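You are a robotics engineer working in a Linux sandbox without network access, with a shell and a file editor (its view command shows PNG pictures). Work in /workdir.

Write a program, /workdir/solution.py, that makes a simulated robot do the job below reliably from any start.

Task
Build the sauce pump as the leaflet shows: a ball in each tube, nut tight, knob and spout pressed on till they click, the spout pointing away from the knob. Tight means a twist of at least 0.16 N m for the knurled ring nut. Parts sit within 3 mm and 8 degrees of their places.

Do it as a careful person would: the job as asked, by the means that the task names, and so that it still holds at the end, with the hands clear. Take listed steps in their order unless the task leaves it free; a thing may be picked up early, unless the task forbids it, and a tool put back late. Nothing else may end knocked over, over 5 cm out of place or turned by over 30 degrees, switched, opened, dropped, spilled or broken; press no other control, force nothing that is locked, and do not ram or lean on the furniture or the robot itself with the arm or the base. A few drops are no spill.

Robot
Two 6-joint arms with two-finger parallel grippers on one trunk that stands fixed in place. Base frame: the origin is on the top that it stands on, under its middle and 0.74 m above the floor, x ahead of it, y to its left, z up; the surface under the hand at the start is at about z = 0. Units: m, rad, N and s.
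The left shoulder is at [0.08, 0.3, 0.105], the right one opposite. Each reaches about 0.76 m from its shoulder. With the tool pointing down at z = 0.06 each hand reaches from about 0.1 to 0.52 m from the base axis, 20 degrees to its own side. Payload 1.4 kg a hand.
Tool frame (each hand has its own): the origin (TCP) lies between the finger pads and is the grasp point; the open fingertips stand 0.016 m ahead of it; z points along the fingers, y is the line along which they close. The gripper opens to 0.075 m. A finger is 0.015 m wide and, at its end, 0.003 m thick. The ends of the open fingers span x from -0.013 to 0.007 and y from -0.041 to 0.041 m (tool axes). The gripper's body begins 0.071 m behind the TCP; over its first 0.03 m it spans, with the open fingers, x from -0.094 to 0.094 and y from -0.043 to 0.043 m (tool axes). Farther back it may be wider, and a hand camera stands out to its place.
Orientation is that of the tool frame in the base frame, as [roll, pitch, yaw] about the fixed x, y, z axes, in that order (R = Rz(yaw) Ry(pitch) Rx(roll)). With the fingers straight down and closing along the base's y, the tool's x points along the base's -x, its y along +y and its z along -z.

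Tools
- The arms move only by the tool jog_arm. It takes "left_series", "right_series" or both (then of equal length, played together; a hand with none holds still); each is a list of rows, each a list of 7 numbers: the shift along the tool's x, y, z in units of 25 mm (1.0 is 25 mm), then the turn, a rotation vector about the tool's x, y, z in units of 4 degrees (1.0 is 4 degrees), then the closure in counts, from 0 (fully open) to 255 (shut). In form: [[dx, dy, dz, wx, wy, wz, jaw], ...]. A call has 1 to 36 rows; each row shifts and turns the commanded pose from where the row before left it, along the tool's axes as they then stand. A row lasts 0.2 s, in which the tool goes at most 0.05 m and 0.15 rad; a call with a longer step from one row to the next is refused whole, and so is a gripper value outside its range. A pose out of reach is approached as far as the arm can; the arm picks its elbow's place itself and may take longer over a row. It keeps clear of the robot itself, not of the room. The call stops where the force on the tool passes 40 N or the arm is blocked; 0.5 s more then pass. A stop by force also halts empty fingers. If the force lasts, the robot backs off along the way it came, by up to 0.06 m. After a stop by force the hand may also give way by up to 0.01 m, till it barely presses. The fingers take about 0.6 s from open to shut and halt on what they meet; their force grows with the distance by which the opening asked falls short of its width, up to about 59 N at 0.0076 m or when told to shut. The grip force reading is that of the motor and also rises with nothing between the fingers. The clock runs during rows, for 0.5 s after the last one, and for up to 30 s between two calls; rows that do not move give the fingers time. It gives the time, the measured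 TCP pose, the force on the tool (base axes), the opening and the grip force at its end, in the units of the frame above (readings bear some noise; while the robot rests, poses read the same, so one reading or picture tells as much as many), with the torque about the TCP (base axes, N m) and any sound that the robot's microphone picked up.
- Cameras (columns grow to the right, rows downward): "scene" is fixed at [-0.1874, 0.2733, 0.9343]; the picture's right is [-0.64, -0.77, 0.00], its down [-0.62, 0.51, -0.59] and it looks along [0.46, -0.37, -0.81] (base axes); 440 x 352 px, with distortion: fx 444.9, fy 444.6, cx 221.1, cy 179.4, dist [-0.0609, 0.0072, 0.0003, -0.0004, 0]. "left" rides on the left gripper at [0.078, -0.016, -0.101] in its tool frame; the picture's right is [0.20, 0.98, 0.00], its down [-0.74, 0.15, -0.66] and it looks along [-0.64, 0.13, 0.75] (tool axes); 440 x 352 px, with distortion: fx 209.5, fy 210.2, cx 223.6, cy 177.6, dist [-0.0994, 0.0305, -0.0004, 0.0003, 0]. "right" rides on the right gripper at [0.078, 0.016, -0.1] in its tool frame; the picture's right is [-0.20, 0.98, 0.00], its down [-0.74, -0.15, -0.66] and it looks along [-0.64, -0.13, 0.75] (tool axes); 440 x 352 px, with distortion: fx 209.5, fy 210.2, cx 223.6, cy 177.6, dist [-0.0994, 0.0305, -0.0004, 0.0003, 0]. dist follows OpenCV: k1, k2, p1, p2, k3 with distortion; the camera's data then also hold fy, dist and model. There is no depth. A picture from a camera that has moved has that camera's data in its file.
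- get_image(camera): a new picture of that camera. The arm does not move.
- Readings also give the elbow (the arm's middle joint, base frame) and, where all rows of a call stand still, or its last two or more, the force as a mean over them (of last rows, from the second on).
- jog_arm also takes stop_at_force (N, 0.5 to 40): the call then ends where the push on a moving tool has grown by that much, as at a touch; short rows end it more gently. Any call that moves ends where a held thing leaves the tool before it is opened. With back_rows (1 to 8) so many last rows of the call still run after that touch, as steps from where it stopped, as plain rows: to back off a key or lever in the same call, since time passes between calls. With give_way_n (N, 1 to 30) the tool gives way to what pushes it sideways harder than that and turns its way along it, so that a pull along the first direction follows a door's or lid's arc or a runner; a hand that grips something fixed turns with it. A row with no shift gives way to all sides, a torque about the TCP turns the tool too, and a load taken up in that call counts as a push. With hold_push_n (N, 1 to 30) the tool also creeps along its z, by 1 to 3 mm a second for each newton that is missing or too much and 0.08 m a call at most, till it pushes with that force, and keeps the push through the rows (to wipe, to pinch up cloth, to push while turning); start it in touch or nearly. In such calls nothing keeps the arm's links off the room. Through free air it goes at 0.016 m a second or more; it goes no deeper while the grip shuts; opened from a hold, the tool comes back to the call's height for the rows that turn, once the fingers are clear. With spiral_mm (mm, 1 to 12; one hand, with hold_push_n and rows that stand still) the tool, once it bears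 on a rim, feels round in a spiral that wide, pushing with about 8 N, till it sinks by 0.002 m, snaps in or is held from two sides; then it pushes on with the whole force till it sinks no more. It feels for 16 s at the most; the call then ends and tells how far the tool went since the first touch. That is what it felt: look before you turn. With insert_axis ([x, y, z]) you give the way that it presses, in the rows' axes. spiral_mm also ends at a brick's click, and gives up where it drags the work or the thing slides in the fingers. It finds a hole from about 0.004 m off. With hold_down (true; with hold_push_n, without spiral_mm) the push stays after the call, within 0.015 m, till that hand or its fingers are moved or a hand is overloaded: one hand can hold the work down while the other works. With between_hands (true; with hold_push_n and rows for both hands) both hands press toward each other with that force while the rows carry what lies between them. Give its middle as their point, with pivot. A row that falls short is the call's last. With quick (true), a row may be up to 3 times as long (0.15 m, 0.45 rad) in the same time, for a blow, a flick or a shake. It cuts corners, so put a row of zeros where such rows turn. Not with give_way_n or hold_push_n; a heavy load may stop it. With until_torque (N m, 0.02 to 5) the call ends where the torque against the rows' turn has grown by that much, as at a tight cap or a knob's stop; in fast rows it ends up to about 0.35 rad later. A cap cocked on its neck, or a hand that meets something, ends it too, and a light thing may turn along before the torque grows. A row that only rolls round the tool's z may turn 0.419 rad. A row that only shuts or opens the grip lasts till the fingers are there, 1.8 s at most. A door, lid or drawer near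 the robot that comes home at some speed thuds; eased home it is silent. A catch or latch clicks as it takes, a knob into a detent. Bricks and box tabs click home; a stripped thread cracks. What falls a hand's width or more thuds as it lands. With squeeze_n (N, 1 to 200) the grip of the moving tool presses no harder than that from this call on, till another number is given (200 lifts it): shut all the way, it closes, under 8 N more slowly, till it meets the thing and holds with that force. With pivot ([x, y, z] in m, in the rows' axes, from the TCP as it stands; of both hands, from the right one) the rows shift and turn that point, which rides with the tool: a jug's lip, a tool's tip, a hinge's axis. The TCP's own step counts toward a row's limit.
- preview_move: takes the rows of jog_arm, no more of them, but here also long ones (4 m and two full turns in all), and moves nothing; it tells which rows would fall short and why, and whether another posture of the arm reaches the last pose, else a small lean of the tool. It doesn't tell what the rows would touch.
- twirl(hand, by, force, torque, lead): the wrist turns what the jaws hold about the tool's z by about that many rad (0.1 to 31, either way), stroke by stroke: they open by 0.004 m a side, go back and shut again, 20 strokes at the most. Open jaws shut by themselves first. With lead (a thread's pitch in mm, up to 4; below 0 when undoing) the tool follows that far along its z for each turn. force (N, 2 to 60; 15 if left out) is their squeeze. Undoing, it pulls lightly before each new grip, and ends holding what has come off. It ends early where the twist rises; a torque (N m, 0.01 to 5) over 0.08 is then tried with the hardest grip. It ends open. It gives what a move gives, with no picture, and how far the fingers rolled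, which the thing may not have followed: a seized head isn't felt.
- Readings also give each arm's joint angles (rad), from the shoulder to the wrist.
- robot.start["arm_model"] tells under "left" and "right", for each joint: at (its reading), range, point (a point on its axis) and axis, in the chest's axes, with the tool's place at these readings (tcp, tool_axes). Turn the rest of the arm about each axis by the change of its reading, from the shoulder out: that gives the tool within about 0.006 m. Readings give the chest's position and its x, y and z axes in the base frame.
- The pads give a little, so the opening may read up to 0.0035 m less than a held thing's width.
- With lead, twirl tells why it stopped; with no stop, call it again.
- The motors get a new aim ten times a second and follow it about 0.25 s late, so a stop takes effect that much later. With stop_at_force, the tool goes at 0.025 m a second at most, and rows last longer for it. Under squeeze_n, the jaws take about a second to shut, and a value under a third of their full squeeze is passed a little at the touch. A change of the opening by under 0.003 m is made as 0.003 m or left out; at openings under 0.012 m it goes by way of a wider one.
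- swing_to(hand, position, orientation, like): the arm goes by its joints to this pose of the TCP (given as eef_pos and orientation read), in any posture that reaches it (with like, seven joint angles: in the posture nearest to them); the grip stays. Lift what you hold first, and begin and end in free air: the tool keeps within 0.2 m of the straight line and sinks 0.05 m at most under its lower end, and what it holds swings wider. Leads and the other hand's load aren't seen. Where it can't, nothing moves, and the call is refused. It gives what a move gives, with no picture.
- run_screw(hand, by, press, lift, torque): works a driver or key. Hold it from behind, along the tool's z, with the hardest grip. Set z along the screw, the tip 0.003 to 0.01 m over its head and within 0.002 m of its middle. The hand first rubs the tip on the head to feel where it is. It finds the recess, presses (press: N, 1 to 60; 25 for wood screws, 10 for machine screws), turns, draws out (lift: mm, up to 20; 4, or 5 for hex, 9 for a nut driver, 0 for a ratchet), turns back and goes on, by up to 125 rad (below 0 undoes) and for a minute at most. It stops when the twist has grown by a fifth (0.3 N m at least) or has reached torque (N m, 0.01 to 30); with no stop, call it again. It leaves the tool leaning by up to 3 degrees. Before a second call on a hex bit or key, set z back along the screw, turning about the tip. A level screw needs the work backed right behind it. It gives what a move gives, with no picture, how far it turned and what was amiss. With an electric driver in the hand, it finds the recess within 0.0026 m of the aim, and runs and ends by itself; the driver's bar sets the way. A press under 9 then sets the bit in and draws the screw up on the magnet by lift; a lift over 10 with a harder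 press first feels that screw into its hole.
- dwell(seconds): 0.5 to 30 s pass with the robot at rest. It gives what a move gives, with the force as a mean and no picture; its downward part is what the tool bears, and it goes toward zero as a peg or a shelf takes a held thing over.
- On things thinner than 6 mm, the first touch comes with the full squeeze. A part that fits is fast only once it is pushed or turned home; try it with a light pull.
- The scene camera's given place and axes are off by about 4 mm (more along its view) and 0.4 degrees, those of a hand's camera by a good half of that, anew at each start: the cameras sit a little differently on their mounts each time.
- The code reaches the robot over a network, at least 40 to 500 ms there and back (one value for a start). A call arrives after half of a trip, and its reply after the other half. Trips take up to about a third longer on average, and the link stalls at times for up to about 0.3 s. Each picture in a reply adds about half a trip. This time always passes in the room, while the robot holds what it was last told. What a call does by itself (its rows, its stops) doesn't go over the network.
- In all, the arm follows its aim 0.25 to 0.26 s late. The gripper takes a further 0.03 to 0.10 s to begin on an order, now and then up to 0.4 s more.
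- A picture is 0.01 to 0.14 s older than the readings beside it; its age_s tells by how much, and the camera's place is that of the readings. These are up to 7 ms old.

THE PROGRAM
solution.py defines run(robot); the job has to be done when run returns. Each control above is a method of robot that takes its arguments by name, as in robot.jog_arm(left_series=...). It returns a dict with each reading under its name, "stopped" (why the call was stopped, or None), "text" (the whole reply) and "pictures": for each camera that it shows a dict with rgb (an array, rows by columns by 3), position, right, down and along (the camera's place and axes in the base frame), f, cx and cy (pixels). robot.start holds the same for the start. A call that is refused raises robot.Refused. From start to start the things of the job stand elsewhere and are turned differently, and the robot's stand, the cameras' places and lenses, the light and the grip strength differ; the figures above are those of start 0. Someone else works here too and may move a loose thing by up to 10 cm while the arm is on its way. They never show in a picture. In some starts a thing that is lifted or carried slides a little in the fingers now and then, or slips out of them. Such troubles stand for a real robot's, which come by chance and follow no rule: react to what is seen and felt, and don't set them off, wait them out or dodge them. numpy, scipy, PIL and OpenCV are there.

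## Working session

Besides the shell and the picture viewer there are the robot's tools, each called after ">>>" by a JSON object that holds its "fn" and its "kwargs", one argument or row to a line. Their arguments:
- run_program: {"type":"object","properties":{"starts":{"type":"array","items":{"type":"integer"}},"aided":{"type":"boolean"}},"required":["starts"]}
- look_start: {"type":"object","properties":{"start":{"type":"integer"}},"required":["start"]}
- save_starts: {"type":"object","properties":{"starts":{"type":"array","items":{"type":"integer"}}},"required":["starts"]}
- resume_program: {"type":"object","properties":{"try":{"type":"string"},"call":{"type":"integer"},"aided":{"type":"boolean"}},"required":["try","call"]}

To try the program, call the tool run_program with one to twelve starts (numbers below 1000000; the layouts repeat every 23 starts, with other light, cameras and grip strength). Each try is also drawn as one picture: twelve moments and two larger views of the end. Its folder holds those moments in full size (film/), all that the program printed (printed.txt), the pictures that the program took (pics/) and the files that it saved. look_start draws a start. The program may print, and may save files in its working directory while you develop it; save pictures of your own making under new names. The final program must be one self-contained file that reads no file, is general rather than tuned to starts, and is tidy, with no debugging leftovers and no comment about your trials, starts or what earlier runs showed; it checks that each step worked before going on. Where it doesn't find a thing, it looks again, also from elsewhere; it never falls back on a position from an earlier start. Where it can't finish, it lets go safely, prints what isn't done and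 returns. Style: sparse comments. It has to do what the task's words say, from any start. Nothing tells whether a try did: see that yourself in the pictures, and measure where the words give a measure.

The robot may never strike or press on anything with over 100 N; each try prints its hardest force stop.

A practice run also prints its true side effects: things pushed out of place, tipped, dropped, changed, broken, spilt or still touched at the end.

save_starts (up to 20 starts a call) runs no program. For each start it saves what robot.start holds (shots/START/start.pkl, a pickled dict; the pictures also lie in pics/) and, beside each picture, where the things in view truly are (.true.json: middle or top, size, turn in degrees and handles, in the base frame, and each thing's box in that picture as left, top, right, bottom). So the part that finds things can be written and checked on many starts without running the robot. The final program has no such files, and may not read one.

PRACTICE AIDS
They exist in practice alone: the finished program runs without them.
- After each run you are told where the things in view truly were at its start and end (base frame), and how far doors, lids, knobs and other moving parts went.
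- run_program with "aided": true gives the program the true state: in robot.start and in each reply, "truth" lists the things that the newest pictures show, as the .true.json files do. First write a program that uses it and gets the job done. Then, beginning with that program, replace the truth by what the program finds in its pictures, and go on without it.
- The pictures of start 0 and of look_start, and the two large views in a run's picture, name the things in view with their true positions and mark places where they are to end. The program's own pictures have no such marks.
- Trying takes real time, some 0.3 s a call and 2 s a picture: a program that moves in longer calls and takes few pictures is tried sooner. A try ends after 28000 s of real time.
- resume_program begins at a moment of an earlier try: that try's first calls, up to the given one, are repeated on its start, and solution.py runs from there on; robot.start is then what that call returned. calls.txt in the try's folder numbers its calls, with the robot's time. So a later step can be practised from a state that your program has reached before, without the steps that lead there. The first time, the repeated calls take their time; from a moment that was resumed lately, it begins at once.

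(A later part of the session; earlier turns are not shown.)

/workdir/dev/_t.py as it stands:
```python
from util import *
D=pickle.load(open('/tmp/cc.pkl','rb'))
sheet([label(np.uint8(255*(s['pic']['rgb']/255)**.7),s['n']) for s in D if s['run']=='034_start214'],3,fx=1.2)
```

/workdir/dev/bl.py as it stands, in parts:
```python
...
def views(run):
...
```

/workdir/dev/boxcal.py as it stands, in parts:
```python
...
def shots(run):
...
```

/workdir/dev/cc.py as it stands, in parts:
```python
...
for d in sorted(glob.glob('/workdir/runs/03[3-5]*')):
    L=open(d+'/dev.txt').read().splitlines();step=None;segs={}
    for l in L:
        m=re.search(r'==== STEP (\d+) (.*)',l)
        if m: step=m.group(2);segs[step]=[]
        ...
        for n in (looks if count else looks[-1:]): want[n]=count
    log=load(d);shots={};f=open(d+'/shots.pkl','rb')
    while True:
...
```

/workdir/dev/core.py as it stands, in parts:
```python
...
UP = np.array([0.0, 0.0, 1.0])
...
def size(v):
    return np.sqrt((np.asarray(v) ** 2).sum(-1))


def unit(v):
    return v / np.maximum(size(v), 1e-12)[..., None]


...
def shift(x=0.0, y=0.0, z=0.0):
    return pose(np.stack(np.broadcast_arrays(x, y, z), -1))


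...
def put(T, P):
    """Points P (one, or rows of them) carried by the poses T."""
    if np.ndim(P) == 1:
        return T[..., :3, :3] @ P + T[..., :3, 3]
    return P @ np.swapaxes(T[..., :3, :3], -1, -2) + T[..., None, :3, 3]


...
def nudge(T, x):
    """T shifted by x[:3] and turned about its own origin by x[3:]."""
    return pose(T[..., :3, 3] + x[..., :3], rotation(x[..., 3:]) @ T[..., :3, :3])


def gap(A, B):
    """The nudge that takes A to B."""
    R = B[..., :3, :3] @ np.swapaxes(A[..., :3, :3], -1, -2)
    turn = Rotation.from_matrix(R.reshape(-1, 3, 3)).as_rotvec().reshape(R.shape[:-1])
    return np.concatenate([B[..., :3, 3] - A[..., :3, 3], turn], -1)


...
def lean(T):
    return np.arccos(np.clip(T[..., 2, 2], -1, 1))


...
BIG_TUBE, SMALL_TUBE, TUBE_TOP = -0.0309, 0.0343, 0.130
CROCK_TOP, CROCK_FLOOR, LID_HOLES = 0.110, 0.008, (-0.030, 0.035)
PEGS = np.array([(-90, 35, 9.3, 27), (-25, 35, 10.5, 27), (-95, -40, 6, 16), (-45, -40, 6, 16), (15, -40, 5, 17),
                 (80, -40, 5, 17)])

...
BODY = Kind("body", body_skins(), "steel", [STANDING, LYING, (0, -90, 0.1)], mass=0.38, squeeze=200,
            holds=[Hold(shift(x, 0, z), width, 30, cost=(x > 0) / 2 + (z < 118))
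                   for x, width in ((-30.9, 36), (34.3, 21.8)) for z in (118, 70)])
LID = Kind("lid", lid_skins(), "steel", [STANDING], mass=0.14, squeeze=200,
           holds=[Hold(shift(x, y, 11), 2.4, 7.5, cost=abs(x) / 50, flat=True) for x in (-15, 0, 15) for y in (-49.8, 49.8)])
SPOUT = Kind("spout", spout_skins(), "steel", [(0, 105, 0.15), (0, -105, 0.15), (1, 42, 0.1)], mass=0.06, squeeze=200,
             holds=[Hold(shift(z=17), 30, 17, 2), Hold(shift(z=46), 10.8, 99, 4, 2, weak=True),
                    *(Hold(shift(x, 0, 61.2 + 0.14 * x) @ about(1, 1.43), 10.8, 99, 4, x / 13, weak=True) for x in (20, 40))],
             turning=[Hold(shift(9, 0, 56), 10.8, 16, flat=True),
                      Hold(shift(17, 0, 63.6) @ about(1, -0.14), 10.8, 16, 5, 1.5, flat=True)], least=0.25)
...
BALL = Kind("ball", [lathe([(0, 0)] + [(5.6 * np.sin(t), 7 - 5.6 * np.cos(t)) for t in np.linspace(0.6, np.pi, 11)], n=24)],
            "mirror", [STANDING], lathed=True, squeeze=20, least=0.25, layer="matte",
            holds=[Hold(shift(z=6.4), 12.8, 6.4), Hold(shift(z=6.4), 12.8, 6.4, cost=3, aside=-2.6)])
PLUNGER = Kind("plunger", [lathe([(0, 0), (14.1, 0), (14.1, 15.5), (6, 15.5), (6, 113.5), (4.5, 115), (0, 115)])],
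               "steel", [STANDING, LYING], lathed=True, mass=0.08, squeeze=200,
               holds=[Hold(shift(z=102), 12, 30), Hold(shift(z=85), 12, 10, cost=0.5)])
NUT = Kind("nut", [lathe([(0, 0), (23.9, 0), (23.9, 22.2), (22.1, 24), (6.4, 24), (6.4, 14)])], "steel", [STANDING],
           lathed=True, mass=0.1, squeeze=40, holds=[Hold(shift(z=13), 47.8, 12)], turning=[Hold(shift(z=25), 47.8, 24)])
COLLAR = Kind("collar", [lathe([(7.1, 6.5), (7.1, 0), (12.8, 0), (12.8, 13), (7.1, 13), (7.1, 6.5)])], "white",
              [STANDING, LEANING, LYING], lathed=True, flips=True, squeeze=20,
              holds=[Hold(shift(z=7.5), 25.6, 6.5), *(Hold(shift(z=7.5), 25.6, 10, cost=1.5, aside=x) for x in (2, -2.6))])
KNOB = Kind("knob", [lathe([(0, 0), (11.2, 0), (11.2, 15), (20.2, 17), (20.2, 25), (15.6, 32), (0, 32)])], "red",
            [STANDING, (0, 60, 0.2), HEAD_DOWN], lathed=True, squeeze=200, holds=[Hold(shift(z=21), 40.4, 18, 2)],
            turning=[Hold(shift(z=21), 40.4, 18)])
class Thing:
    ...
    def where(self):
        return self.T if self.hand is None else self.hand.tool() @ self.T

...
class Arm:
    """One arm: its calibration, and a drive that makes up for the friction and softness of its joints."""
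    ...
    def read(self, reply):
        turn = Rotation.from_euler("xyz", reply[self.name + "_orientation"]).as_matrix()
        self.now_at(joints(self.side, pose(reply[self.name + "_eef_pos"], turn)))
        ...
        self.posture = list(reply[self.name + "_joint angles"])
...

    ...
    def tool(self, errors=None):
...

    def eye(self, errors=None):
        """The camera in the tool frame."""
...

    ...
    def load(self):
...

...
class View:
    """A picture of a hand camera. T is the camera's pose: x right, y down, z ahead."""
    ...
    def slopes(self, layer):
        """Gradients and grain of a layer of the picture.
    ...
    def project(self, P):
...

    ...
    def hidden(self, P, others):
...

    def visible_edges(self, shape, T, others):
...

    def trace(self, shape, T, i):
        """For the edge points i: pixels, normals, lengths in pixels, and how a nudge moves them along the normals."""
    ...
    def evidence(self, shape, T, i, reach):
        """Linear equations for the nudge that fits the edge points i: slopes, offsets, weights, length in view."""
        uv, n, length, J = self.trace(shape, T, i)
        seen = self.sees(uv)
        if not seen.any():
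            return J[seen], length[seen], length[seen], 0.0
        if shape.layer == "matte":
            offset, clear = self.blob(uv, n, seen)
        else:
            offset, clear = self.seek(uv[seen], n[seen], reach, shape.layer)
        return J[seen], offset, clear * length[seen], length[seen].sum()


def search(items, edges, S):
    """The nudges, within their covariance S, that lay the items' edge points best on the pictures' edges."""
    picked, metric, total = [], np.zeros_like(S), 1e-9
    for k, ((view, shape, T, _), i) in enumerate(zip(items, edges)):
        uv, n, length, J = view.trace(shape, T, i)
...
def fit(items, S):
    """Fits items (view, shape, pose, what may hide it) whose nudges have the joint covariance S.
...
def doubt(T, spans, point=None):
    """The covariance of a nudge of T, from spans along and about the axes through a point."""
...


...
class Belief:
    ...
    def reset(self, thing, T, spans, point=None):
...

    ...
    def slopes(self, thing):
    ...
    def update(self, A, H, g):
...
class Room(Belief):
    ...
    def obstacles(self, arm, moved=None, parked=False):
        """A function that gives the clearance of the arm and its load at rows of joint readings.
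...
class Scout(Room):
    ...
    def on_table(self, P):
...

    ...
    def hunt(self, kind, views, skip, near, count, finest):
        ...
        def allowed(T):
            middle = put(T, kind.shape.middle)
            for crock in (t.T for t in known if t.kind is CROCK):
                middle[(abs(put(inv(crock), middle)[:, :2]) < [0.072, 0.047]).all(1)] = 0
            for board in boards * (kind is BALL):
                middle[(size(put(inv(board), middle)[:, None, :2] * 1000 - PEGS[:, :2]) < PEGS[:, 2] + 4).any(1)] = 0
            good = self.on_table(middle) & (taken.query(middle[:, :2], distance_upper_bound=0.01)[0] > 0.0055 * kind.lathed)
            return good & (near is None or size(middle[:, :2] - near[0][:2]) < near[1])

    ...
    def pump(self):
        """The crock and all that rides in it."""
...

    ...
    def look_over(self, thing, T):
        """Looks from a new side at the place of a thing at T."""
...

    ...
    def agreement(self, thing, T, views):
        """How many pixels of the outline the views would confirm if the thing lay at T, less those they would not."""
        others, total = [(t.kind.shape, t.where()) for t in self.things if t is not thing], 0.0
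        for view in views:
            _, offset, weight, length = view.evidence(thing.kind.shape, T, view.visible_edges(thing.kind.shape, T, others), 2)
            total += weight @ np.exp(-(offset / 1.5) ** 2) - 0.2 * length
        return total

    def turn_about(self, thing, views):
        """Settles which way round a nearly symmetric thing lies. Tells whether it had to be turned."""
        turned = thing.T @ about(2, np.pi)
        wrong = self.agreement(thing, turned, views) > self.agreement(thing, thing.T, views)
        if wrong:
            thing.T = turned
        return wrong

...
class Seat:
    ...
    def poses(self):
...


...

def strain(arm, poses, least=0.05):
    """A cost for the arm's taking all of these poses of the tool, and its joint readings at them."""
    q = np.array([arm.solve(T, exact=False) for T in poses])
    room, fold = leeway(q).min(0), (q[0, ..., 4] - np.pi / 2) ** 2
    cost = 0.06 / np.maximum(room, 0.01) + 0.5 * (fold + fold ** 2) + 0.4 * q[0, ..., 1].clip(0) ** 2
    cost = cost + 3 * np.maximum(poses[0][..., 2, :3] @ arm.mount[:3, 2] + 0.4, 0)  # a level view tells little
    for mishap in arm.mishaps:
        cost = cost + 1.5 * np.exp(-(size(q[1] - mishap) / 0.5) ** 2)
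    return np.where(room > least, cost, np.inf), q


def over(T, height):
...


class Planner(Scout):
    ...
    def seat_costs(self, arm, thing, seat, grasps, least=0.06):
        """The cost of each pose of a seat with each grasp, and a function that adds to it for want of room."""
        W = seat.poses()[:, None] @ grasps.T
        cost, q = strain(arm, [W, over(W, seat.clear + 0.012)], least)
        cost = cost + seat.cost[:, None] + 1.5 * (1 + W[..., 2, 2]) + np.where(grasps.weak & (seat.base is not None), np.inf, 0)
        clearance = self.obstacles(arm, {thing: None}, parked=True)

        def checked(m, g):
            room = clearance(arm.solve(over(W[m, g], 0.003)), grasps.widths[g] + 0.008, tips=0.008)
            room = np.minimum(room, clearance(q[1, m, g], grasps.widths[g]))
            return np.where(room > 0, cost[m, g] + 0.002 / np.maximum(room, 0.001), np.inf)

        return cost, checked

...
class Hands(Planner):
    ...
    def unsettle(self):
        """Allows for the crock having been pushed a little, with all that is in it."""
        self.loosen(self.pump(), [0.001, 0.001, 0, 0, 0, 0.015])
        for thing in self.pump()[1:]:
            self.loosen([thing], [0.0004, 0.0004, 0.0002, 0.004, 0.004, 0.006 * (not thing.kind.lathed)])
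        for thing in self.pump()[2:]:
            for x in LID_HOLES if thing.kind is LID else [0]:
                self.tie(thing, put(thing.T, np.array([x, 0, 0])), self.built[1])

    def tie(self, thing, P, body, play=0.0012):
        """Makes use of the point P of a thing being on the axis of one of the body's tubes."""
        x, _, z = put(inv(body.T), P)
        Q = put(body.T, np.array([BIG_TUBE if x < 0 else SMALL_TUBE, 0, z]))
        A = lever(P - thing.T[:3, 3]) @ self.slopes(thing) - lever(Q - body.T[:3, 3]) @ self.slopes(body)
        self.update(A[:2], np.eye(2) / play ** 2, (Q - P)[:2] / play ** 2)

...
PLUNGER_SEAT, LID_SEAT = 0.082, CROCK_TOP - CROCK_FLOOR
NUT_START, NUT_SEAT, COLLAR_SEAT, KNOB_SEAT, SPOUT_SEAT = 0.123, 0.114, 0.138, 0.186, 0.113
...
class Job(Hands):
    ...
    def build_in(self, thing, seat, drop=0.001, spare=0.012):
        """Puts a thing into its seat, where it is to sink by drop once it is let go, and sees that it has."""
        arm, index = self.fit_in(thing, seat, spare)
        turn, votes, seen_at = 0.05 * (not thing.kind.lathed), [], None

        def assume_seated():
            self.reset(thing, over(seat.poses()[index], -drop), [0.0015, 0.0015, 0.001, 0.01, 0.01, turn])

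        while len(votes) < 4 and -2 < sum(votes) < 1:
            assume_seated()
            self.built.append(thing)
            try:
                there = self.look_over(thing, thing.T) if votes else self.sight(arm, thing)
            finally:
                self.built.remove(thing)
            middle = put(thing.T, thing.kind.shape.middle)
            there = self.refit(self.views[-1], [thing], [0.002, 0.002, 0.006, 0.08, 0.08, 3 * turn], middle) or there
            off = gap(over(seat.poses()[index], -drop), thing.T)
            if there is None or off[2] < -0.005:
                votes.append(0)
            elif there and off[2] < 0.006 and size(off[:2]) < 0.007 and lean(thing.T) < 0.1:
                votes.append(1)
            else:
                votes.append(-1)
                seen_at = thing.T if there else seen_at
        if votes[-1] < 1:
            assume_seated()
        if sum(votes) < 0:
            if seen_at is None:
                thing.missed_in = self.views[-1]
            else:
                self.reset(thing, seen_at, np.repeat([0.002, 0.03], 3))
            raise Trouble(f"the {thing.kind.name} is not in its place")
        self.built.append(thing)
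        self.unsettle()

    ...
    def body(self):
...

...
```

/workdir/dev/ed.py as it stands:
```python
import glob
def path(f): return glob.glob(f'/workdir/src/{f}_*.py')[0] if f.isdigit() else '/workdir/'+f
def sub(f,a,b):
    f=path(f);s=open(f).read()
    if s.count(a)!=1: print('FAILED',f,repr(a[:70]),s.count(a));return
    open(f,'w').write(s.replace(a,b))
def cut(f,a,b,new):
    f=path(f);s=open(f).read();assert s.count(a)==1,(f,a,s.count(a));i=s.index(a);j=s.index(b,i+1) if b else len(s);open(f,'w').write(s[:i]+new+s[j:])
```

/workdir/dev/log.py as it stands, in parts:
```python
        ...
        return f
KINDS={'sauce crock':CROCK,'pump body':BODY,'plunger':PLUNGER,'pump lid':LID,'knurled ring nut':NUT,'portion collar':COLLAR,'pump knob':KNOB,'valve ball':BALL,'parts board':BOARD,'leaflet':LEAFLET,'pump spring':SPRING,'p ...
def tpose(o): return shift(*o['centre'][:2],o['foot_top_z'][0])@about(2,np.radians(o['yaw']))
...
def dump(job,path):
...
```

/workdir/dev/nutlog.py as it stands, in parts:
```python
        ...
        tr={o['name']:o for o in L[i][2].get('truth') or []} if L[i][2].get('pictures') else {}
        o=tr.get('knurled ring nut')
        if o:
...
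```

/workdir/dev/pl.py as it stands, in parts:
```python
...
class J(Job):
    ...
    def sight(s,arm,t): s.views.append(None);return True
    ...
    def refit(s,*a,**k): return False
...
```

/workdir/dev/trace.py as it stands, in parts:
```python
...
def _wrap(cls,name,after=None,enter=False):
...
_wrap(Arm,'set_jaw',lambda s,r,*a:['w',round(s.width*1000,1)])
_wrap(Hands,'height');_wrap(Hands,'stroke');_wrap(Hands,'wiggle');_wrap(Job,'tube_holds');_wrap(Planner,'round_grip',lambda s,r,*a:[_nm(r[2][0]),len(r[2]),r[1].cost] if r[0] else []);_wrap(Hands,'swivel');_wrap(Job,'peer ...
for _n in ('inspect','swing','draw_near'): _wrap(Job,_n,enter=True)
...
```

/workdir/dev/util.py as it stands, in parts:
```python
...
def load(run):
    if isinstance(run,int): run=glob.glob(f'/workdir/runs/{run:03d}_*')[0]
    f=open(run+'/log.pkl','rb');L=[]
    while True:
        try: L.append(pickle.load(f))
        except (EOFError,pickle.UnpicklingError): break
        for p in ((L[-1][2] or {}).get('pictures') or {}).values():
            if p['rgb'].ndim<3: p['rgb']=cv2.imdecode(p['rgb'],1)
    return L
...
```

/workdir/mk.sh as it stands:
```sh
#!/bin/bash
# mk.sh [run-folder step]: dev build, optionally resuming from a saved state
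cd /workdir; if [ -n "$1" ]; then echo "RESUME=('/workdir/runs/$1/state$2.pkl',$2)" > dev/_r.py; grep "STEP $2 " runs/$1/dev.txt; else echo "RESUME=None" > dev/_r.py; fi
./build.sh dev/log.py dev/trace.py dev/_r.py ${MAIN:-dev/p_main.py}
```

View /workdir/v/a.png

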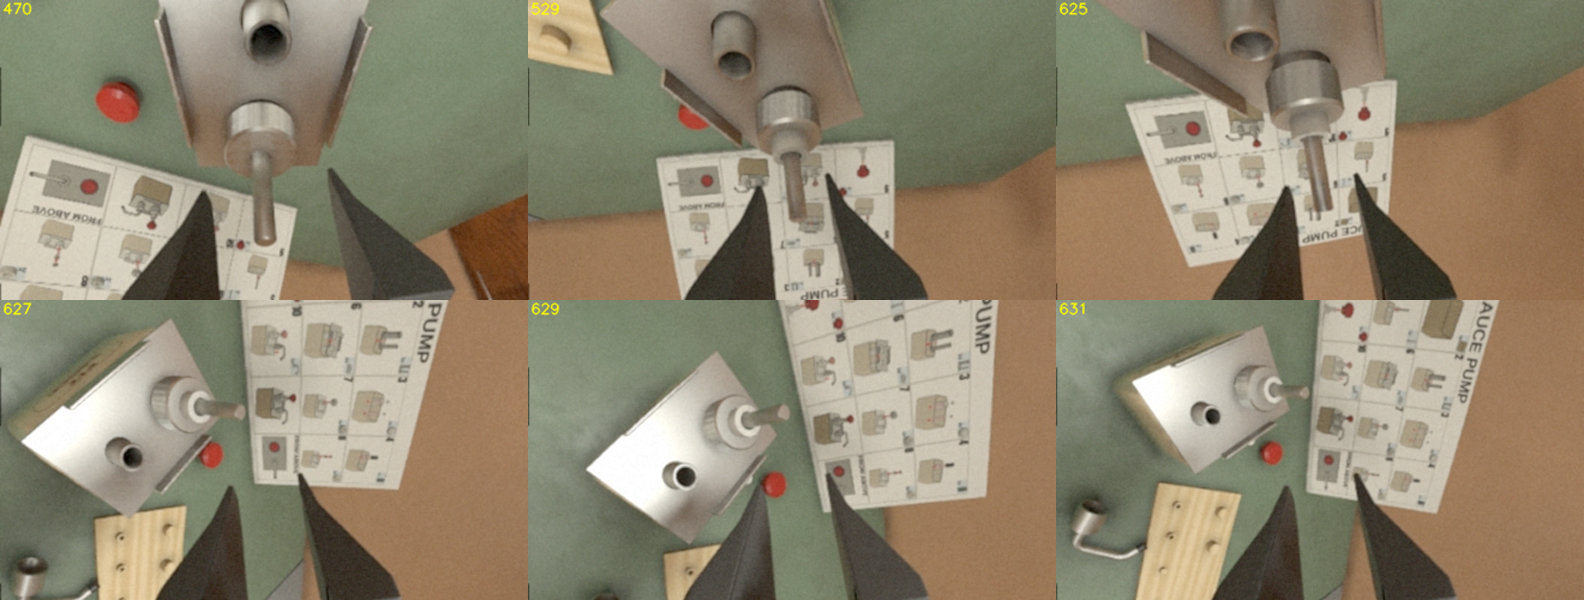

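```bash
cd /workdir && cat > dev/ce.py <<'E'
from util import *
import re,sys,core as C
from core import *
N={'collar':'portion collar','knob':'pump knob','nut':'knurled ring nut'}
for d in sorted(sum((glob.glob('/workdir/runs/'+a+'*') for a in sys.argv[2:]),[])):
    L=open(d+'/dev.txt').read().splitlines();step=None;want={}
    for i,l in enumerate(L):
        m=re.search(r'==== STEP (\d+) (.*)',l)
        if m: step=m.group(2)
        if step and sys.argv[1] in step and re.search(r'> sink \w+ seat \d+ [\d.]+ 0.003',l):
            rest=L[i+1:i+40];k=[j for j,x in enumerate(rest) if re.search(r'> release|look |!!',x)][0]
            want[int(l.split()[0])]=(step[:6],sum('wiggle' in x for x in rest[:k]),'rel' if 'release' in rest[k] else '---', 'THUD' if any('thud' in x for x in rest[:k+3]) else '')
    if not want: continue
    log=load(d);shots={};f=open(d+'/shots.pkl','rb')
    while True:
        try: s=pickle.load(f)
        except Exception: break
        if s[0] in want: shots[s[0]]=s
    for n,w in want.items():
        if n not in shots or not log[n][2].get('truth'): continue
        tr=log[n][2]['truth'];_,VT,th,_=shots[n];pl=[T for k,T in th if k=='plunger'][0];top=put(pl,.115*UP)
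        T=min((T for k,T in th if k==sys.argv[1]),key=lambda T:size(T[:3,3]-top));mid=put(T,globals()[sys.argv[1].upper()].shape.middle)
        P=[o for o in tr if o['name']=='plunger'];Q=[o for o in tr if o['name']==N[sys.argv[1]] and o['centre'][2]>.19]
        if not P or not Q: continue
        true=np.subtract(Q[0]['centre'],P[0]['centre']);bel=mid-put(pl,PLUNGER.shape.middle);ray=unit(mid-VT[:3,3]);h=unit(ray[:2]);M=np.array([h,[-h[1],h[0]]])
        print(d[-12:],n,*w,'pitch',round(np.degrees(np.arcsin(-ray[2]))),'true',(M@true[:2]*1000).round(),'bel',(M@bel[:2]*1000).round(1),'dz',round((true-bel)[2]*1000),'tilt',Q[0]['tilt'],'plt',P[0]['tilt'],round(np.degrees(lean(pl)),1))
E
dev/py ce.py collar 033 034 035 | cut -c5- | sort -k7 -n | awk '{$1=$1};1'
```

```text
start214 617 second 1 rel THUD pitch 4 true [14. 1.] bel [ 2.1 -0.4] dz -2 tilt 3 plt 0 1.3
start214 591 second 4 --- pitch 8 true [ 4. -1.] bel [-1.8 -0.3] dz -2 tilt 2 plt 0 1.3
start209 550 second 0 rel pitch 12 true [ 1. -1.] bel [-0.4 -0.6] dz 0 tilt 4 plt 0 0.2
start214 573 second 4 --- pitch 12 true [4. 0.] bel [ 0.2 -0.3] dz -2 tilt 1 plt 0 1.3
start209 515 first 0 rel pitch 15 true [1. 0.] bel [-0.1 -0.1] dz 0 tilt 5 plt 0 0.3
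start214 551 second 4 --- pitch 16 true [4. 0.] bel [ 0.7 -0.2] dz -1 tilt 0 plt 0 1.2
start238 480 second 1 rel pitch 21 true [ 2. -1.] bel [ 0.9 -0.1] dz -1 tilt 1 plt 0 0.5
start205 505 second 1 rel pitch 22 true [2. 1.] bel [0.3 0.6] dz -1 tilt 1 plt 0 0.5
start213 602 second 1 rel pitch 22 true [ 0. -1.] bel [-0.9 -0.6] dz -2 tilt 3 plt 0 1.0
start221 561 second 0 rel pitch 23 true [-1. -1.] bel [0.4 0. ] dz 0 tilt 2 plt 0 0.3
start236 531 first 3 rel pitch 23 true [6. 2.] bel [ 3. -0.4] dz -1 tilt 1 plt 0 2.4
start214 521 first 0 rel pitch 24 true [-0. -1.] bel [ 0.7 -0.9] dz 0 tilt 1 plt 0 1.0
start220 585 second 1 rel pitch 24 true [-1. -1.] bel [-1.1 -0. ] dz -1 tilt 3 plt 0 0.1
start223 690 second 1 rel pitch 24 true [-2. -1.] bel [-2.2 -0.8] dz -1 tilt 179 plt 0 0.1
start236 569 second 0 rel pitch 24 true [ 1. -1.] bel [ 2.1 -0.2] dz -1 tilt 1 plt 0 1.7
start243 505 second 0 rel pitch 24 true [-0. 1.] bel [0.9 0.2] dz 0 tilt 1 plt 0 0.2
start251 528 second 0 rel pitch 24 true [1. 0.] bel [0.6 1.2] dz -1 tilt 1 plt 0 0.3
start212 494 second 0 rel pitch 25 true [2. 1.] bel [1.5 0.6] dz -1 tilt 2 plt 0 1.2
start213 559 first 1 rel pitch 25 true [ 1. -1.] bel [-0.3 -1.2] dz -2 tilt 2 plt 0 1.1
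start215 505 first 0 rel pitch 25 true [1. 2.] bel [1. 0.6] dz 0 tilt 2 plt 0 1.0
start252 515 first 0 rel pitch 25 true [ 0. -1.] bel [ 0.6 -0.5] dz 0 tilt 1 plt 0 0.6
start252 549 second 1 rel pitch 26 true [0. 0.] bel [0.2 0.5] dz 0 tilt 1 plt 0 0.7
start204 650 first 0 rel pitch 27 true [-0. -1.] bel [-1.5 -0.7] dz -1 tilt 2 plt 0 0.7
start204 699 second 0 rel pitch 27 true [-1. -1.] bel [-1.6 -1.1] dz 1 tilt 2 plt 0 0.7
start234 596 second 0 rel pitch 27 true [ 1. -0.] bel [ 0.6 -0.7] dz -1 tilt 0 plt 0 0.3
start212 460 first 1 rel pitch 29 true [1. 2.] bel [1.2 0.2] dz -1 tilt 1 plt 0 1.8
start241 511 second 0 rel pitch 29 true [ 1. -1.] bel [-0.4 -0.4] dz -1 tilt 2 plt 0 0.4
start201 542 first 1 rel pitch 30 true [3. 1.] bel [1.3 0.1] dz -1 tilt 1 plt 0 0.8
start201 577 second 2 rel pitch 30 true [4. 1.] bel [2.1 1.1] dz -1 tilt 2 plt 0 1.1
start202 490 first 0 rel pitch 30 true [1. 0.] bel [1.4 0.6] dz -1 tilt 1 plt 0 0.9
start203 425 first 0 rel pitch 30 true [ 1. -2.] bel [-0.4 -1.6] dz -1 tilt 1 plt 0 0.3
start203 458 second 0 rel pitch 30 true [-1. -0.] bel [-0.7 -1.5] dz 0 tilt 1 plt 0 0.3
start208 494 first 0 rel pitch 30 true [-1. -1.] bel [-0. 0.6] dz 0 tilt 3 plt 0 0.2
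start215 529 second 0 rel pitch 30 true [-1. 0.] bel [0.3 0.8] dz 0 tilt 2 plt 0 0.8
start217 562 first 1 rel pitch 30 true [4. 2.] bel [ 1.7 -0.2] dz -1 tilt 3 plt 0 2.5
start202 518 second 0 rel pitch 31 true [ 1. -1.] bel [ 0.2 -0.3] dz -2 tilt 1 plt 0 0.8
start205 474 first 0 rel pitch 31 true [0. 0.] bel [-0.4 0.5] dz -1 tilt 1 plt 0 0.4
start208 532 second 0 rel pitch 31 true [-1. -2.] bel [ 0.7 -1.9] dz -1 tilt 1 plt 0 0.2
start218 502 first 1 rel pitch 31 true [ 1. -1.] bel [ 1.4 -0.1] dz -1 tilt 0 plt 0 0.6
start219 515 first 1 rel pitch 31 true [5. 1.] bel [2.6 0.3] dz 0 tilt 2 plt 0 1.9
start219 618 second 2 rel pitch 31 true [5. 1.] bel [2.8 0.6] dz -1 tilt 2 plt 0 1.9
start221 519 first 0 rel pitch 31 true [0. 0.] bel [0. 0.5] dz -1 tilt 1 plt 0 0.2
start223 543 first 1 rel pitch 31 true [-1. 0.] bel [-1.7 -0.3] dz -1 tilt 2 plt 0 0.2
start233 414 first 1 rel pitch 31 true [ 1. -0.] bel [ 0.6 -0.8] dz -1 tilt 1 plt 0 0.3
start233 445 second 0 rel pitch 31 true [2. 1.] bel [ 1. -0.2] dz -1 tilt 1 plt 0 0.3
start241 478 first 0 rel pitch 31 true [0. 0.] bel [-0. 0.5] dz -1 tilt 1 plt 0 0.1
start249 455 first 1 rel pitch 31 true [ 2. -0.] bel [ 1.9 -0.2] dz 1 tilt 1 plt 0 0.7
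start251 488 first 0 rel pitch 31 true [1. 1.] bel [0.4 1.3] dz 0 tilt 1 plt 0 0.3
start207 544 first 0 rel pitch 32 true [-1. -3.] bel [-0.8 -2.4] dz -1 tilt 0 plt 0 0.1
start207 578 second 0 rel pitch 32 true [ 1. -1.] bel [-0.2 -0.4] dz -1 tilt 1 plt 0 0.2
start216 577 first 0 rel pitch 32 true [0. 0.] bel [1.1 0.4] dz -1 tilt 1 plt 0 0.8
start216 604 second 0 rel pitch 32 true [0. 0.] bel [0.7 0.8] dz -1 tilt 1 plt 0 0.8
start220 556 first 0 rel pitch 32 true [-1. -1.] bel [-1.1 -0.9] dz -1 tilt 2 plt 0 0.3
start222 548 first 0 rel pitch 32 true [-1. -1.] bel [-0.9 -0.5] dz 0 tilt 0 plt 0 0.7
start222 580 second 0 rel pitch 32 true [0. 0.] bel [-0.4 0.4] dz -1 tilt 0 plt 0 0.3
start234 560 first 0 rel pitch 32 true [-2. 2.] bel [-0.7 0.2] dz 0 tilt 1 plt 0 0.2
start238 448 first 0 rel pitch 32 true [0. 0.] bel [ 0.2 -0.1] dz -1 tilt 1 plt 0 0.3
start246 514 first 0 rel pitch 32 true [0. 0.] bel [ 0.1 -0.3] dz 0 tilt 1 plt 0 0.4
start249 495 second 1 rel pitch 32 true [ 2. -1.] bel [ 2.4 -1.2] dz 0 tilt 0 plt 0 0.6
start206 718 first 0 rel pitch 33 true [0. 0.] bel [0. 0.5] dz -1 tilt 0 plt 0 0.4
start206 756 second 3 rel pitch 33 true [-1. 2.] bel [-1.5 1.8] dz -1 tilt 1 plt 0 0.6
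start243 469 first 0 rel pitch 33 true [-1. -1.] bel [ 0.3 -0.9] dz 0 tilt 1 plt 0 0.4
start246 631 second 0 rel pitch 33 true [0. 1.] bel [-0.1 0.6] dz 0 tilt 179 plt 0 0.3
start217 597 second 1 rel pitch 81 true [ 4. -4.] bel [ 3.2 -2.2] dz -1 tilt 1 plt 0 2.3
```

```bash
cd /workdir && python - <<'E'
import glob,re,collections
C=collections.defaultdict(collections.Counter)
for d in sorted(glob.glob('runs/03[3-5]*')):
    for l in open(d+'/dev.txt'):
        m=re.search(r'==== STEP (\d+)',l)
        if m: k=int(m.group(1))
        if ' truth ' in l and k>0:
            for n,z0,t in re.findall(r'(\w+) \[[^\]]*\] \[([-\d.]+), [^\]]*\] y-?\d+ t(\d+)',l):
                if n in('body','plunger','lid','nut','collar','knob','spout') and (float(z0)>0.06 or n=='body'): C[n,min(max(k,4),9) if n in ('plunger','nut','body') else 0][min(int(t),abs(180-int(t)))]+=1
for k in sorted(C): print(k,dict(C[k]))
E
cat > dev/cc.py <<'E'
"""collects views of the pump after each step"""
from util import *
import re,core as C
from core import *
out=[]
for d in sorted(glob.glob('/workdir/runs/03[3-5]*')):
    L=open(d+'/dev.txt').read().splitlines();step=None;segs={}
    for l in L:
        m=re.search(r'==== STEP (\d+) (.*)',l)
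        if m: step=int(m.group(1));segs[step]=[]
        elif step is not None: segs[step].append(l)
    want={}
    for s,g in segs.items():
        if s+1 not in segs: continue
        idx=[i for i,l in enumerate(g) if '> release' in l]
        looks=[int(l.split()[0]) for l in (g[idx[-1]:] if idx else g) if re.search(r' look (left|right)',l)]
        for n in (looks if idx else looks[-1:]): want[n]=s
    log=load(d);shots={};f=open(d+'/shots.pkl','rb')
    while True:
        try: s=pickle.load(f)
        except Exception: break
        if s[0] in want: shots.setdefault(s[0],[]).append(s)
    for n,step in want.items():
        if n not in shots: continue
        name,a,r=log[n];cam=a['camera'];p=r['pictures'][cam]
        w=[x[2][cam+'_gripper_width'] for x in log[:n+1] if cam+'_gripper_width' in x[2]][-1]
        st={k:v for k,v in log[0][2].items() if k not in('truth','pictures')};st['pictures']={c:{k:v for k,v in q.items() if k!='rgb'} for c,q in log[0][2]['pictures'].items()}
        out.append(dict(run=d[-12:],n=n,step=step,pic={k:p[k] for k in ('rgb','f','fy','cx','cy','dist')},cam=cam,width=w,T=shots[n][-1][1],things=shots[n][-1][2],start=st))
pickle.dump(out,open('/tmp/cc.pkl','wb'));print(len(out))
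E
dev/py cc.py
cat > dev/cc2.py <<'E'
from util import *
import core as C
from core import *
K={k.name:k for k in vars(C).values() if isinstance(k,Kind)}
D=pickle.load(open('/tmp/cc.pkl','rb'))
class R: pass
def mk(s):
    r=R();r.start=s['start'];arm=Arm(r,s['cam']);arm.width=s['width'];v=View(s['pic'],arm,[]);v.T=s['T'];return v
def sup(v,shape,T,i,reach=2):
    _,o,w,l=v.evidence(shape,T,i,reach);return w@np.exp(-(o/1.5)**2),l
# step: kind, x, z, the step whose views lack it
S={1:(BODY,0,0,0),5:(PLUNGER,BIG_TUBE,PLUNGER_SEAT,4),6:(LID,0,LID_SEAT,5),7:(NUT,BIG_TUBE,NUT_START,6),9:(COLLAR,BIG_TUBE,COLLAR_SEAT,8),10:(COLLAR,BIG_TUBE,COLLAR_SEAT+.013,9),11:(KNOB,BIG_TUBE,KNOB_SEAT,10),13:(SPOUT,SMALL_TUBE,SPOUT_SEAT,12)}
for k,(kind,x,z,neg) in S.items():
  for t in (True,False):
    A=[]
    for s in D:
        if s['step']!=(k if t else neg) or (s['run']=='034_start214' and s['step']>=10): continue
        v=mk(s);th=dict(s['things']);body=th['body'] if k>1 or t else th['crock']@shift(z=CROCK_FLOOR);seat=body@shift(x,0,z)
        near=[(K[n].shape,T) for n,T in s['things'] if size((T-th['crock'])[:2,3])<.05 and T[2,3]>-.1]
        mine=[o for o in near if o[0] is kind.shape and size(o[1][:3,3]-seat[:3,3])<.007]
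        if t and mine and not kind.lathed: seat=mine[0][1]
        oth=[o for o in near if not any(o is m for m in mine)]
        X,_,_,sh,ln,_=fit([(v,kind.shape,seat,oth)],doubt(seat,[.0015,.0015,.001,.01,.01,.05*(not kind.lathed)]));T=nudge(seat,X[0]);me=(kind.shape,T)
        own=sup(v,kind.shape,T,v.visible_edges(kind.shape,T,oth));hid=np.zeros(2)
        e=cKDTree(v.project(put(T,kind.shape.P[v.visible_edges(kind.shape,T,oth)])))
        for shape,U in oth:
            i=v.visible_edges(shape,U,[o for o in oth if o[1] is not U]);P=put(U,shape.P[i])
            hid+=sup(v,shape,U,i[v.hidden(P,[me])&(e.query(v.project(P))[0]>2)])
        if own[1]>40: A.append((own[0]/own[1]-(hid[0]+2)/(hid[1]+10),sh[0],own[1],hid[1],s['run'],s['n']))
    A.sort();q=lambda a:np.round(np.percentile(a,[0,5,50,95,100]),2)
    print(kind.name,k,t,len(A),'share',q([a[1] for a in A]),'diff',q([a[0] for a in A]),'hidlen',round(np.median([a[3] for a in A])),'worst',A[0 if t else -1][4:])
E
dev/py cc2.py
```

```text
('body', 4) {0: 133}
('body', 5) {0: 32}
('body', 6) {0: 32}
('body', 7) {0: 31}
('body', 8) {0: 31}
('body', 9) {0: 211}
('collar', 0) {0: 385}
('knob', 0) {0: 148}
('lid', 0) {0: 305}
('nut', 7) {0: 31}
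('nut', 8) {0: 31}
('nut', 9) {0: 211}
('plunger', 5) {0: 32}
('plunger', 6) {0: 32}
('plunger', 7) {0: 31}
('plunger', 8) {0: 31}
('plunger', 9) {0: 211}
('spout', 0) {0: 90}
455
body 1 True 36 share [0.27 0.34 0.48 0.59 0.64] diff [0.12 0.19 0.37 0.5  0.52] hidlen 30 worst ('034_start219', 86)
body 1 False 34 share [0.05 0.06 0.1  0.13 0.17] diff [-0.54 -0.43 -0.09 -0.05 -0.04] hidlen 0 worst ('035_start231', 44)
plunger 5 True 32 share [0.35 0.38 0.49 0.59 0.69] diff [0.28 0.35 0.47 0.57 0.65] hidlen 29 worst ('033_start205', 197)
plunger 5 False 32 share [0.19 0.26 0.42 0.51 0.61] diff [-0.13 -0.    0.32  0.44  0.49] hidlen 0 worst ('034_start214', 158)
lid 6 True 32 share [0.45 0.5  0.61 0.75 0.76] diff [0.35 0.41 0.59 0.69 0.77] hidlen 426 worst ('035_start241', 268)
lid 6 False 32 share [0.12 0.17 0.27 0.36 0.44] diff [-0.58 -0.46 -0.35 -0.16 -0.09] hidlen 338 worst ('035_start231', 210)
nut 7 True 31 share [0.39 0.4  0.51 0.67 0.9 ] diff [0.34 0.35 0.45 0.58 0.89] hidlen 256 worst ('034_start219', 322)
nut 7 False 32 share [0.03 0.04 0.09 0.14 0.21] diff [-0.57 -0.52 -0.36 -0.23 -0.2 ] hidlen 173 worst ('034_start219', 285)
collar 9 True 32 share [0.3  0.34 0.46 0.63 0.8 ] diff [0.28 0.28 0.37 0.53 0.71] hidlen 39 worst ('034_start217', 570)
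collar 9 False 31 share [0.03 0.04 0.08 0.12 0.13] diff [-0.52 -0.39 -0.27 -0.13 -0.11] hidlen 41 worst ('035_start241', 451)
collar 10 True 34 share [0.21 0.28 0.4  0.64 0.64] diff [0.18 0.27 0.39 0.57 0.61] hidlen 47 worst ('033_start204', 706)
collar 10 False 32 share [0.04 0.04 0.09 0.17 0.3 ] diff [-0.52 -0.5  -0.42 -0.29 -0.26] hidlen 51 worst ('034_start217', 570)
knob 11 True 29 share [0.53 0.55 0.64 0.74 0.75] diff [0.45 0.5  0.56 0.67 0.69] hidlen 87 worst ('033_start201', 618)
knob 11 False 34 share [0.   0.02 0.05 0.14 0.19] diff [-0.57 -0.56 -0.42 -0.17 -0.04] hidlen 63 worst ('034_start217', 606)
spout 13 True 29 share [0.47 0.48 0.59 0.7  0.79] diff [0.33 0.37 0.53 0.69 0.72] hidlen 180 worst ('034_start223', 806)Traceback (most recent call last):
  File "/workdir/dev/cc2.py", line 31, in <module>
    print(kind.name,k,t,len(A),'share',q([a[1] for a in A]),'diff',q([a[0] for a in A]),'hidlen',round(np.median([a[3] for a in A])),'worst',A[0 if t else -1][4:])
                                       ~^^^^^^^^^^^^^^^^^^^
  File "/workdir/dev/cc2.py", line 30, in <lambda>
    A.sort();q=lambda a:np.round(np.percentile(a,[0,5,50,95,100]),2)
                                 ~~~~~~~~~~~~~^^^^^^^^^^^^^^^^^^^
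    return _quantile_unchecked(
        a, q, axis, out, overwrite_input, method, keepdims, weights)
    return _ureduce(a,
                    func=_quantile_ureduce_func,
    ...<5 lines>...
                    overwrite_input=overwrite_input,
                    method=method)
    r = func(a, **kwargs)
    result = _quantile(arr,
                       quantiles=q,
    ...<2 lines>...
                       out=out,
                       weights=wgt)
    slices_having_nans = np.isnan(arr[-1, ...])
                                  ~~~^^^^^^^^^
IndexError: index -1 is out of bounds for axis 0 with size 0
```

```bash
cd /workdir && cp -r src dev/src_037 && cat > dev/_t.py <<'E'
from ed import *
# the spout's tip is no ball
sub('30','''CROCK_TOP, CROCK_FLOOR, LID_HOLES = 0.110, 0.008, (-0.030, 0.035)
''','''CROCK_TOP, CROCK_FLOOR, LID_HOLES = 0.110, 0.008, (-0.030, 0.035)
SPOUT_TIP = np.array([0.073, 0, 0.047])
''')
sub('80','''            good = self.on_table(middle) &''','''            for spout in (t.T for t in known if t.kind is SPOUT and kind is BALL):
                middle[size((middle - put(spout, SPOUT_TIP))[:, :2]) < 0.018] = 0  # the dark tip looks like a ball
            good = self.on_table(middle) &''')
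# evidence of presence
sub('50','''        return J[seen], offset, clear * length[seen], length[seen].sum()
''','''        return J[seen], offset, clear * length[seen], length[seen].sum()

    def confirms(self, shape, T, i):
        """How many pixels of outline are found at the edge points i, and how many are in view."""
        _, offset, weight, length = self.evidence(shape, T, i, 2)
        return np.array([weight @ np.exp(-(offset / 1.5) ** 2), length])
''')
cut('80','''        others, total = [(t.kind.shape, t.where()) for t in self.things if t is not thing], 0.0''','''    def turn_about''','''        shape, others = thing.kind.shape, [(t.kind.shape, t.where()) for t in self.things if t is not thing]
        return sum(view.confirms(shape, T, view.visible_edges(shape, T, others)) @ [1, -0.2] for view in views)

    def presence(self, view, thing, spans):
        """The share of a thing's outline that is found, less that of the outlines of the pump that it ought to hide."""
        shape, rest = thing.kind.shape, [(t.kind.shape, t.T) for t in self.pump() if t is not thing]
        T = nudge(thing.T, fit([(view, shape, thing.T, rest)], doubt(thing.T, spans))[0][0])
        own = view.visible_edges(shape, T, rest)
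        (found, length), behind = view.confirms(shape, T, own), np.array([2.0, 10.0])
        if length < 40:
            return 0.0
        outline = cKDTree(view.project(put(T, shape.P[own])))
        for other in rest:
            i = view.visible_edges(*other, [each for each in rest if each is not other])
            P = put(other[1], other[0].P[i])
            behind += view.confirms(*other, i[view.hidden(P, [(shape, T)]) & (outline.query(view.project(P))[0] > 2)])
        return found / length - behind[0] / behind[1]

''')
cut('90','''        turn, votes, seen_at =''','''        if votes[-1] < 1:''','''        turn, votes, seen_at = 0.05 * (not thing.kind.lathed), [], None
        spans = [0.0015, 0.0015, 0.001, 0.01, 0.01, turn]

        def assume_seated():
            self.reset(thing, over(seat.poses()[index], -drop), spans)

        while len(votes) < 4 and -2 < sum(votes) < 1:
            assume_seated()
            self.built.append(thing)
            try:
                self.look_over(thing, thing.T) if votes else self.sight(arm, thing)
            finally:
                self.built.remove(thing)
            view, first = self.views[-1], thing.T
            self.refit(view, [thing], [0.002, 0.002, 0.006, 0.08, 0.08, 3 * turn], put(first, thing.kind.shape.middle))
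            if thing.T[2, 3] < first[2, 3] - 0.005:  # it cannot be under its seat, so that is another part
                self.reset(thing, first, spans)
            off, presence = gap(over(seat.poses()[index], -drop), thing.T), self.presence(view, thing, spans)
            if presence < 0.15:
                votes.append(-1 if presence < 0 else 0)
            elif off[2] < 0.006 and size(off[:2]) < 0.007 and lean(thing.T) < 0.1:
                votes.append(1)
            else:
                votes.append(-1)
                seen_at = thing.T
''')
# upright
sub('85','''0.006 * (not thing.kind.lathed)])
        for thing in self.pump()[2:]:''','''0.006 * (not thing.kind.lathed)])
            self.plumb(thing)
        for thing in self.pump()[2:]:''')
sub('85','''    def tie(self, thing, P, body''','''    def plumb(self, thing, play=0.003):
        """Makes use of a thing standing upright."""
        self.update(self.slopes(thing)[3:5], np.eye(2) / play ** 2, np.cross(thing.T[:3, 2], UP)[:2] / play ** 2)

    def tie(self, thing, P, body''')
# level views
sub('85','''    cost = cost + 3 * np.maximum(poses[0][..., 2, :3] @ arm.mount[:3, 2] + 0.4, 0)  # a level view tells little
''','''    cost = cost + 3 * levelness(arm, poses[0])
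''')
sub('85','''def strain(arm, poses''','''def levelness(arm, T):
    """How far the camera falls short of looking down at these poses of the tool. A level view tells little of depth."""
    return np.maximum(T[..., 2, :3] @ arm.mount[:3, 2] + 0.4, 0)


def strain(arm, poses''')
sub('85','''        clearance = self.obstacles(arm, {thing: None}, parked=True)

        def checked''','''        cost = cost + 15 * levelness(arm, W) * (seat.guide is not None)
        clearance = self.obstacles(arm, {thing: None}, parked=True)

        def checked''')
sub('dev/trace.py',"_wrap(Hands,'height');","_wrap(Hands,'height');_wrap(Scout,'presence');")
E
dev/py _t.py; ./mk.sh; dev/py ce.py nut 033 034 035 | cut -c5- | sort -k7 -n | awk '{$1=$1};1' | awk '{print $1,$(NF-20>0?5:5),$6,$7,$8}' | head -8;  dev/py ce.py knob 033 034 035 | cut -c5- | awk '{$1=$1};1' | sort -k8 -n | head -8; cat dev/pl.py
```

```text
start201 0 rel pitch 31
start202 0 rel pitch 31
start203 0 rel pitch 31
start204 0 rel pitch 28
start205 0 rel pitch 24
start206 0 rel pitch 32
start207 0 rel pitch 22
start208 1 rel pitch 24
start209 582 knob o 1 rel pitch 16 true [1. 0.] bel [-0.5 0.5] dz -1 tilt 0 plt 0 0.0
start213 638 knob o 1 rel pitch 23 true [ 1. -1.] bel [ 0.2 -0.4] dz -2 tilt 1 plt 0 0.9
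start214 662 knob o 1 rel pitch 23 true [ 3. -0.] bel [ 0.6 -0.6] dz -2 tilt 0 plt 0 1.1
start236 600 knob o 1 rel pitch 23 true [3. 0.] bel [ 1.9 -0.1] dz -2 tilt 0 plt 0 1.4
start252 582 knob o 0 rel pitch 25 true [ 2. -1.] bel [0.1 0. ] dz -1 tilt 1 plt 0 0.7
start204 745 knob o 0 rel pitch 28 true [ 1. -1.] bel [-1.3 -0.8] dz -1 tilt 1 plt 0 0.4
start203 483 knob o 1 rel pitch 29 true [ 2. -0.] bel [-0.1 -0.5] dz -2 tilt 1 plt 0 0.2
start207 610 knob o 1 rel pitch 29 true [ 3. -1.] bel [-0.1 -0.7] dz -2 tilt 0 plt 0 0.2
"""offline dry run of the job with the truth in place of pictures"""
from rp import *
from fake import Fake
import sys,time,traceback
class J(Job):
    def look(s,arm,focus=None): s.views.append(None);return True
    def sight(s,arm,t): s.views.append(None);return True
    def grip(s,arm,thing,G,hold):
        arm.jaw=255*(1-hold.width/OPEN);arm.width=hold.width;thing.lay,thing.hand,thing.hold,thing.contact,arm.held=thing.T,arm,hold,np.zeros(3),thing;thing.T=inv(G)
    def tube_holds(s,*a): return True
    def share(s,*a): return 1,1
    def refit(s,*a,**k): return False
    def hush(s): s.arms[0].heard=''
    def press(s,arm): s.arms[0].heard='snap'
    def inspect(s,t): pass
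    def stroke(s,arm,path,tw):
        s.ns=getattr(s,'ns',0)+1;arm.drive(path)
        if s.ns==2: s.one(NUT).T=over(s.one(NUT).T,-.009)
        return s.ns>1,len(path)-1
    def round_grip(s,thing,c,turn):
        arm,h,G=Job.round_grip(s,thing,c,turn);s.note.append(f"R{np.degrees(turn):.0f}"+(f"{arm.name[0]}{180-np.degrees(lean(G[0])):.0f}{'FP'[thing.kind.turning.index(h)]*h.flat}" if arm else 'x'));return arm,h,G
    def round_push(s,thing,c,turn):
        arm,G=Job.round_push(s,thing,c,turn);s.note.append(f"P{np.degrees(turn):.0f}"+(f"{arm.name[0]}{180-np.degrees(lean(G[0])):.0f}" if arm else 'x'));return arm,G
    def locate(s,*a): pass
    def way_to_drag(s,lid):
        arm,W=Job.way_to_drag(s,lid);s.note.append(f"D{arm.name[0]}{180-np.degrees(lean(W[0])):.0f}{put(inv(lid.T)@W[0],.016*UP).round(3)}{arm.solve(W[0]).round(2)}");return arm,W
    def has_hold(s,arm): return True
    def height(s,*a): return 0
    def touch_up(s,arm,thing,goal,tol): arm.drive(arm.line(goal()))
    def plan(s,thing,seat,b):
        r=Job.plan(s,thing,seat,b)
        if thing.hand is None: s.note.append(f"{r[0].name[0]}{180-np.degrees(lean(r[4].poses()[r[5]]@r[1])):.0f}"+('' if r[4] is seat else '~'))
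        return r
def setup(n):
    j=J(Fake(n));j.rim=ConvexHull([[-.05,-.8],[.75,-.8],[.75,.55],[-.05,.55]]).equations;j.note=[]
    for a in j.arms: a.first_view=View(j.robot.start['pictures'][a.name],a,[]);a.usable=True;a.errors[:]=0;a.sag=lambda q:0;a.drive=(lambda a:lambda path,*x,**k:(setattr(a,'goal',np.atleast_2d(path)[-1]),setattr(a,'q',a.goal)))(a);a.set_jaw=(lambda a:lambda o,s=None:(setattr(a,'width',o if s is None else .046),setattr(a,'jaw',255*(1-o/OPEN))))(a);a.aim_known=True
    tr=alltruth(n)
    try: tr=tr+[o for o in pickle.load(open('/workdir/dev/extra.pkl','rb'))[n%23] if not any(p['name']==o['name'] and size(np.subtract(p['centre'],o['centre']))<.004 for p in tr)]
    except Exception: pass
    for o in tr:
        k=KINDS.get(o['name'])
        if k is None: continue
        T=tpose(o)
        if k is BALL: T=shift(*o['centre'][:2],.01*(o['centre'][2]>.012))
        elif o['tilt']>3:
            R=about(2,np.radians(o['yaw']))@about(*((1,np.radians(o['tilt'])) if k is not SPOUT or o['tilt']<60 else (0,np.radians(o['tilt']))))
            T=shift(*(o['centre']-put(R,k.shape.middle)))@R;T=over(T,max(0,-put(T,k.corners)[:,2].min()))
        j.add(k,T,resting(.001))
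    if not j.all_of(LEAFLET): j.add(LEAFLET,shift(.637,-.093)@about(2,np.radians(-75)),resting(.001))
    return j
if __name__=='__main__':
  for n in map(int,sys.argv[1:]):
    j=setup(n);t0=time.time();out=[]
    for name,step in j.steps()[1:]:
        j.note=[]
        try: step()
        except Trouble as e:
            j.note.append('!'+str(e)[4:])
            for a in j.arms:
                if a.held: j.things.remove(a.held);a.held=None
                a.goal=a.q=j.stance(a,0);a.parked=True
        except (ValueError,IndexError) as e: j.note.append('?'+(str(e)[:30] if 'empty' not in str(e) else ''))
        out.append(name[:3]+':'+','.join(j.note))
    print(n,' '.join(out),round(time.time()-t0),flush=True)
```

```bash
cd /workdir && sed -i 's/    def refit(s,\*a,\*\*k): return False/&\n    def presence(s,*a): return 1/' dev/pl.py && (dev/py pl.py 13 16 9 > /tmp/a.txt 2>&1 &  dev/py pl.py 21 7 2 > /tmp/b.txt 2>&1; wait; cat /tmp/a.txt /tmp/b.txt)
```

```text
13 bod:l30 bal:r8 bal:r15 spr:r22 plu:r30 lid:l5~,r25 nut:r23 nut:R-90r12 fir:r38 sec:r23 kno:r23 kno:R-0r24 spo:r0~,r75 spo:P60l30,R-0r18F han: 68
16 bod:l15~,r30 bal:r8 bal:r8 spr:r22 plu:r30 lid:l5~,l30 nut:r30 nut:R-90r12 fir:r30 sec:? kno:r30 kno:R0r30 spo:r30~,l75 spo:P60r15,R0r18F han: 88
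9 bod:r30 bal:r8 bal:r8 spr:r22 plu:r30 lid:l5~,r40 nut:r22 nut:R-90r12 fir:r22 sec:r22 kno:r22 kno:R0r24 spo:r38 spo:P-90r15,R-0r18F han: 55
21 bod:l30 bal:r15 bal:r15 spr:? plu:?list index out of range lid:l5~,r25 nut:?list index out of range nut:R-90x,R-45x,!and can turn the nut fir:?list index out of range sec:?list index out of range kno:?list index out of range kno:R0r0 spo:r22 spo:P-40r15,R0r18F han: 38
7 bod:l38 bal:r8 bal:? spr:r22 plu:r30 lid:l5~,r25 nut:r23 nut:R-90r12 fir:r30 sec:r38 kno:r23 kno:R-0r24 spo:r68 spo:P90r15,R-0r18F han: 56
2 bod:l52 bal:l22 bal:? spr:l38 plu:l45 lid:Dl57[0.032 0.007 0.012][ 0.14  1.32  0.57  0.26  1.48 -1.63],Dl37[0.032 0.006 0.012][ 0.06  1.15  0.64  0.7   1.52 -1.64],l20~,l35 nut:l38 nut:R-90l30 fir:l38 sec:l38 kno:l38 kno:R-0l30 spo:l75 spo:P130l30,R0r42F han: 61
```

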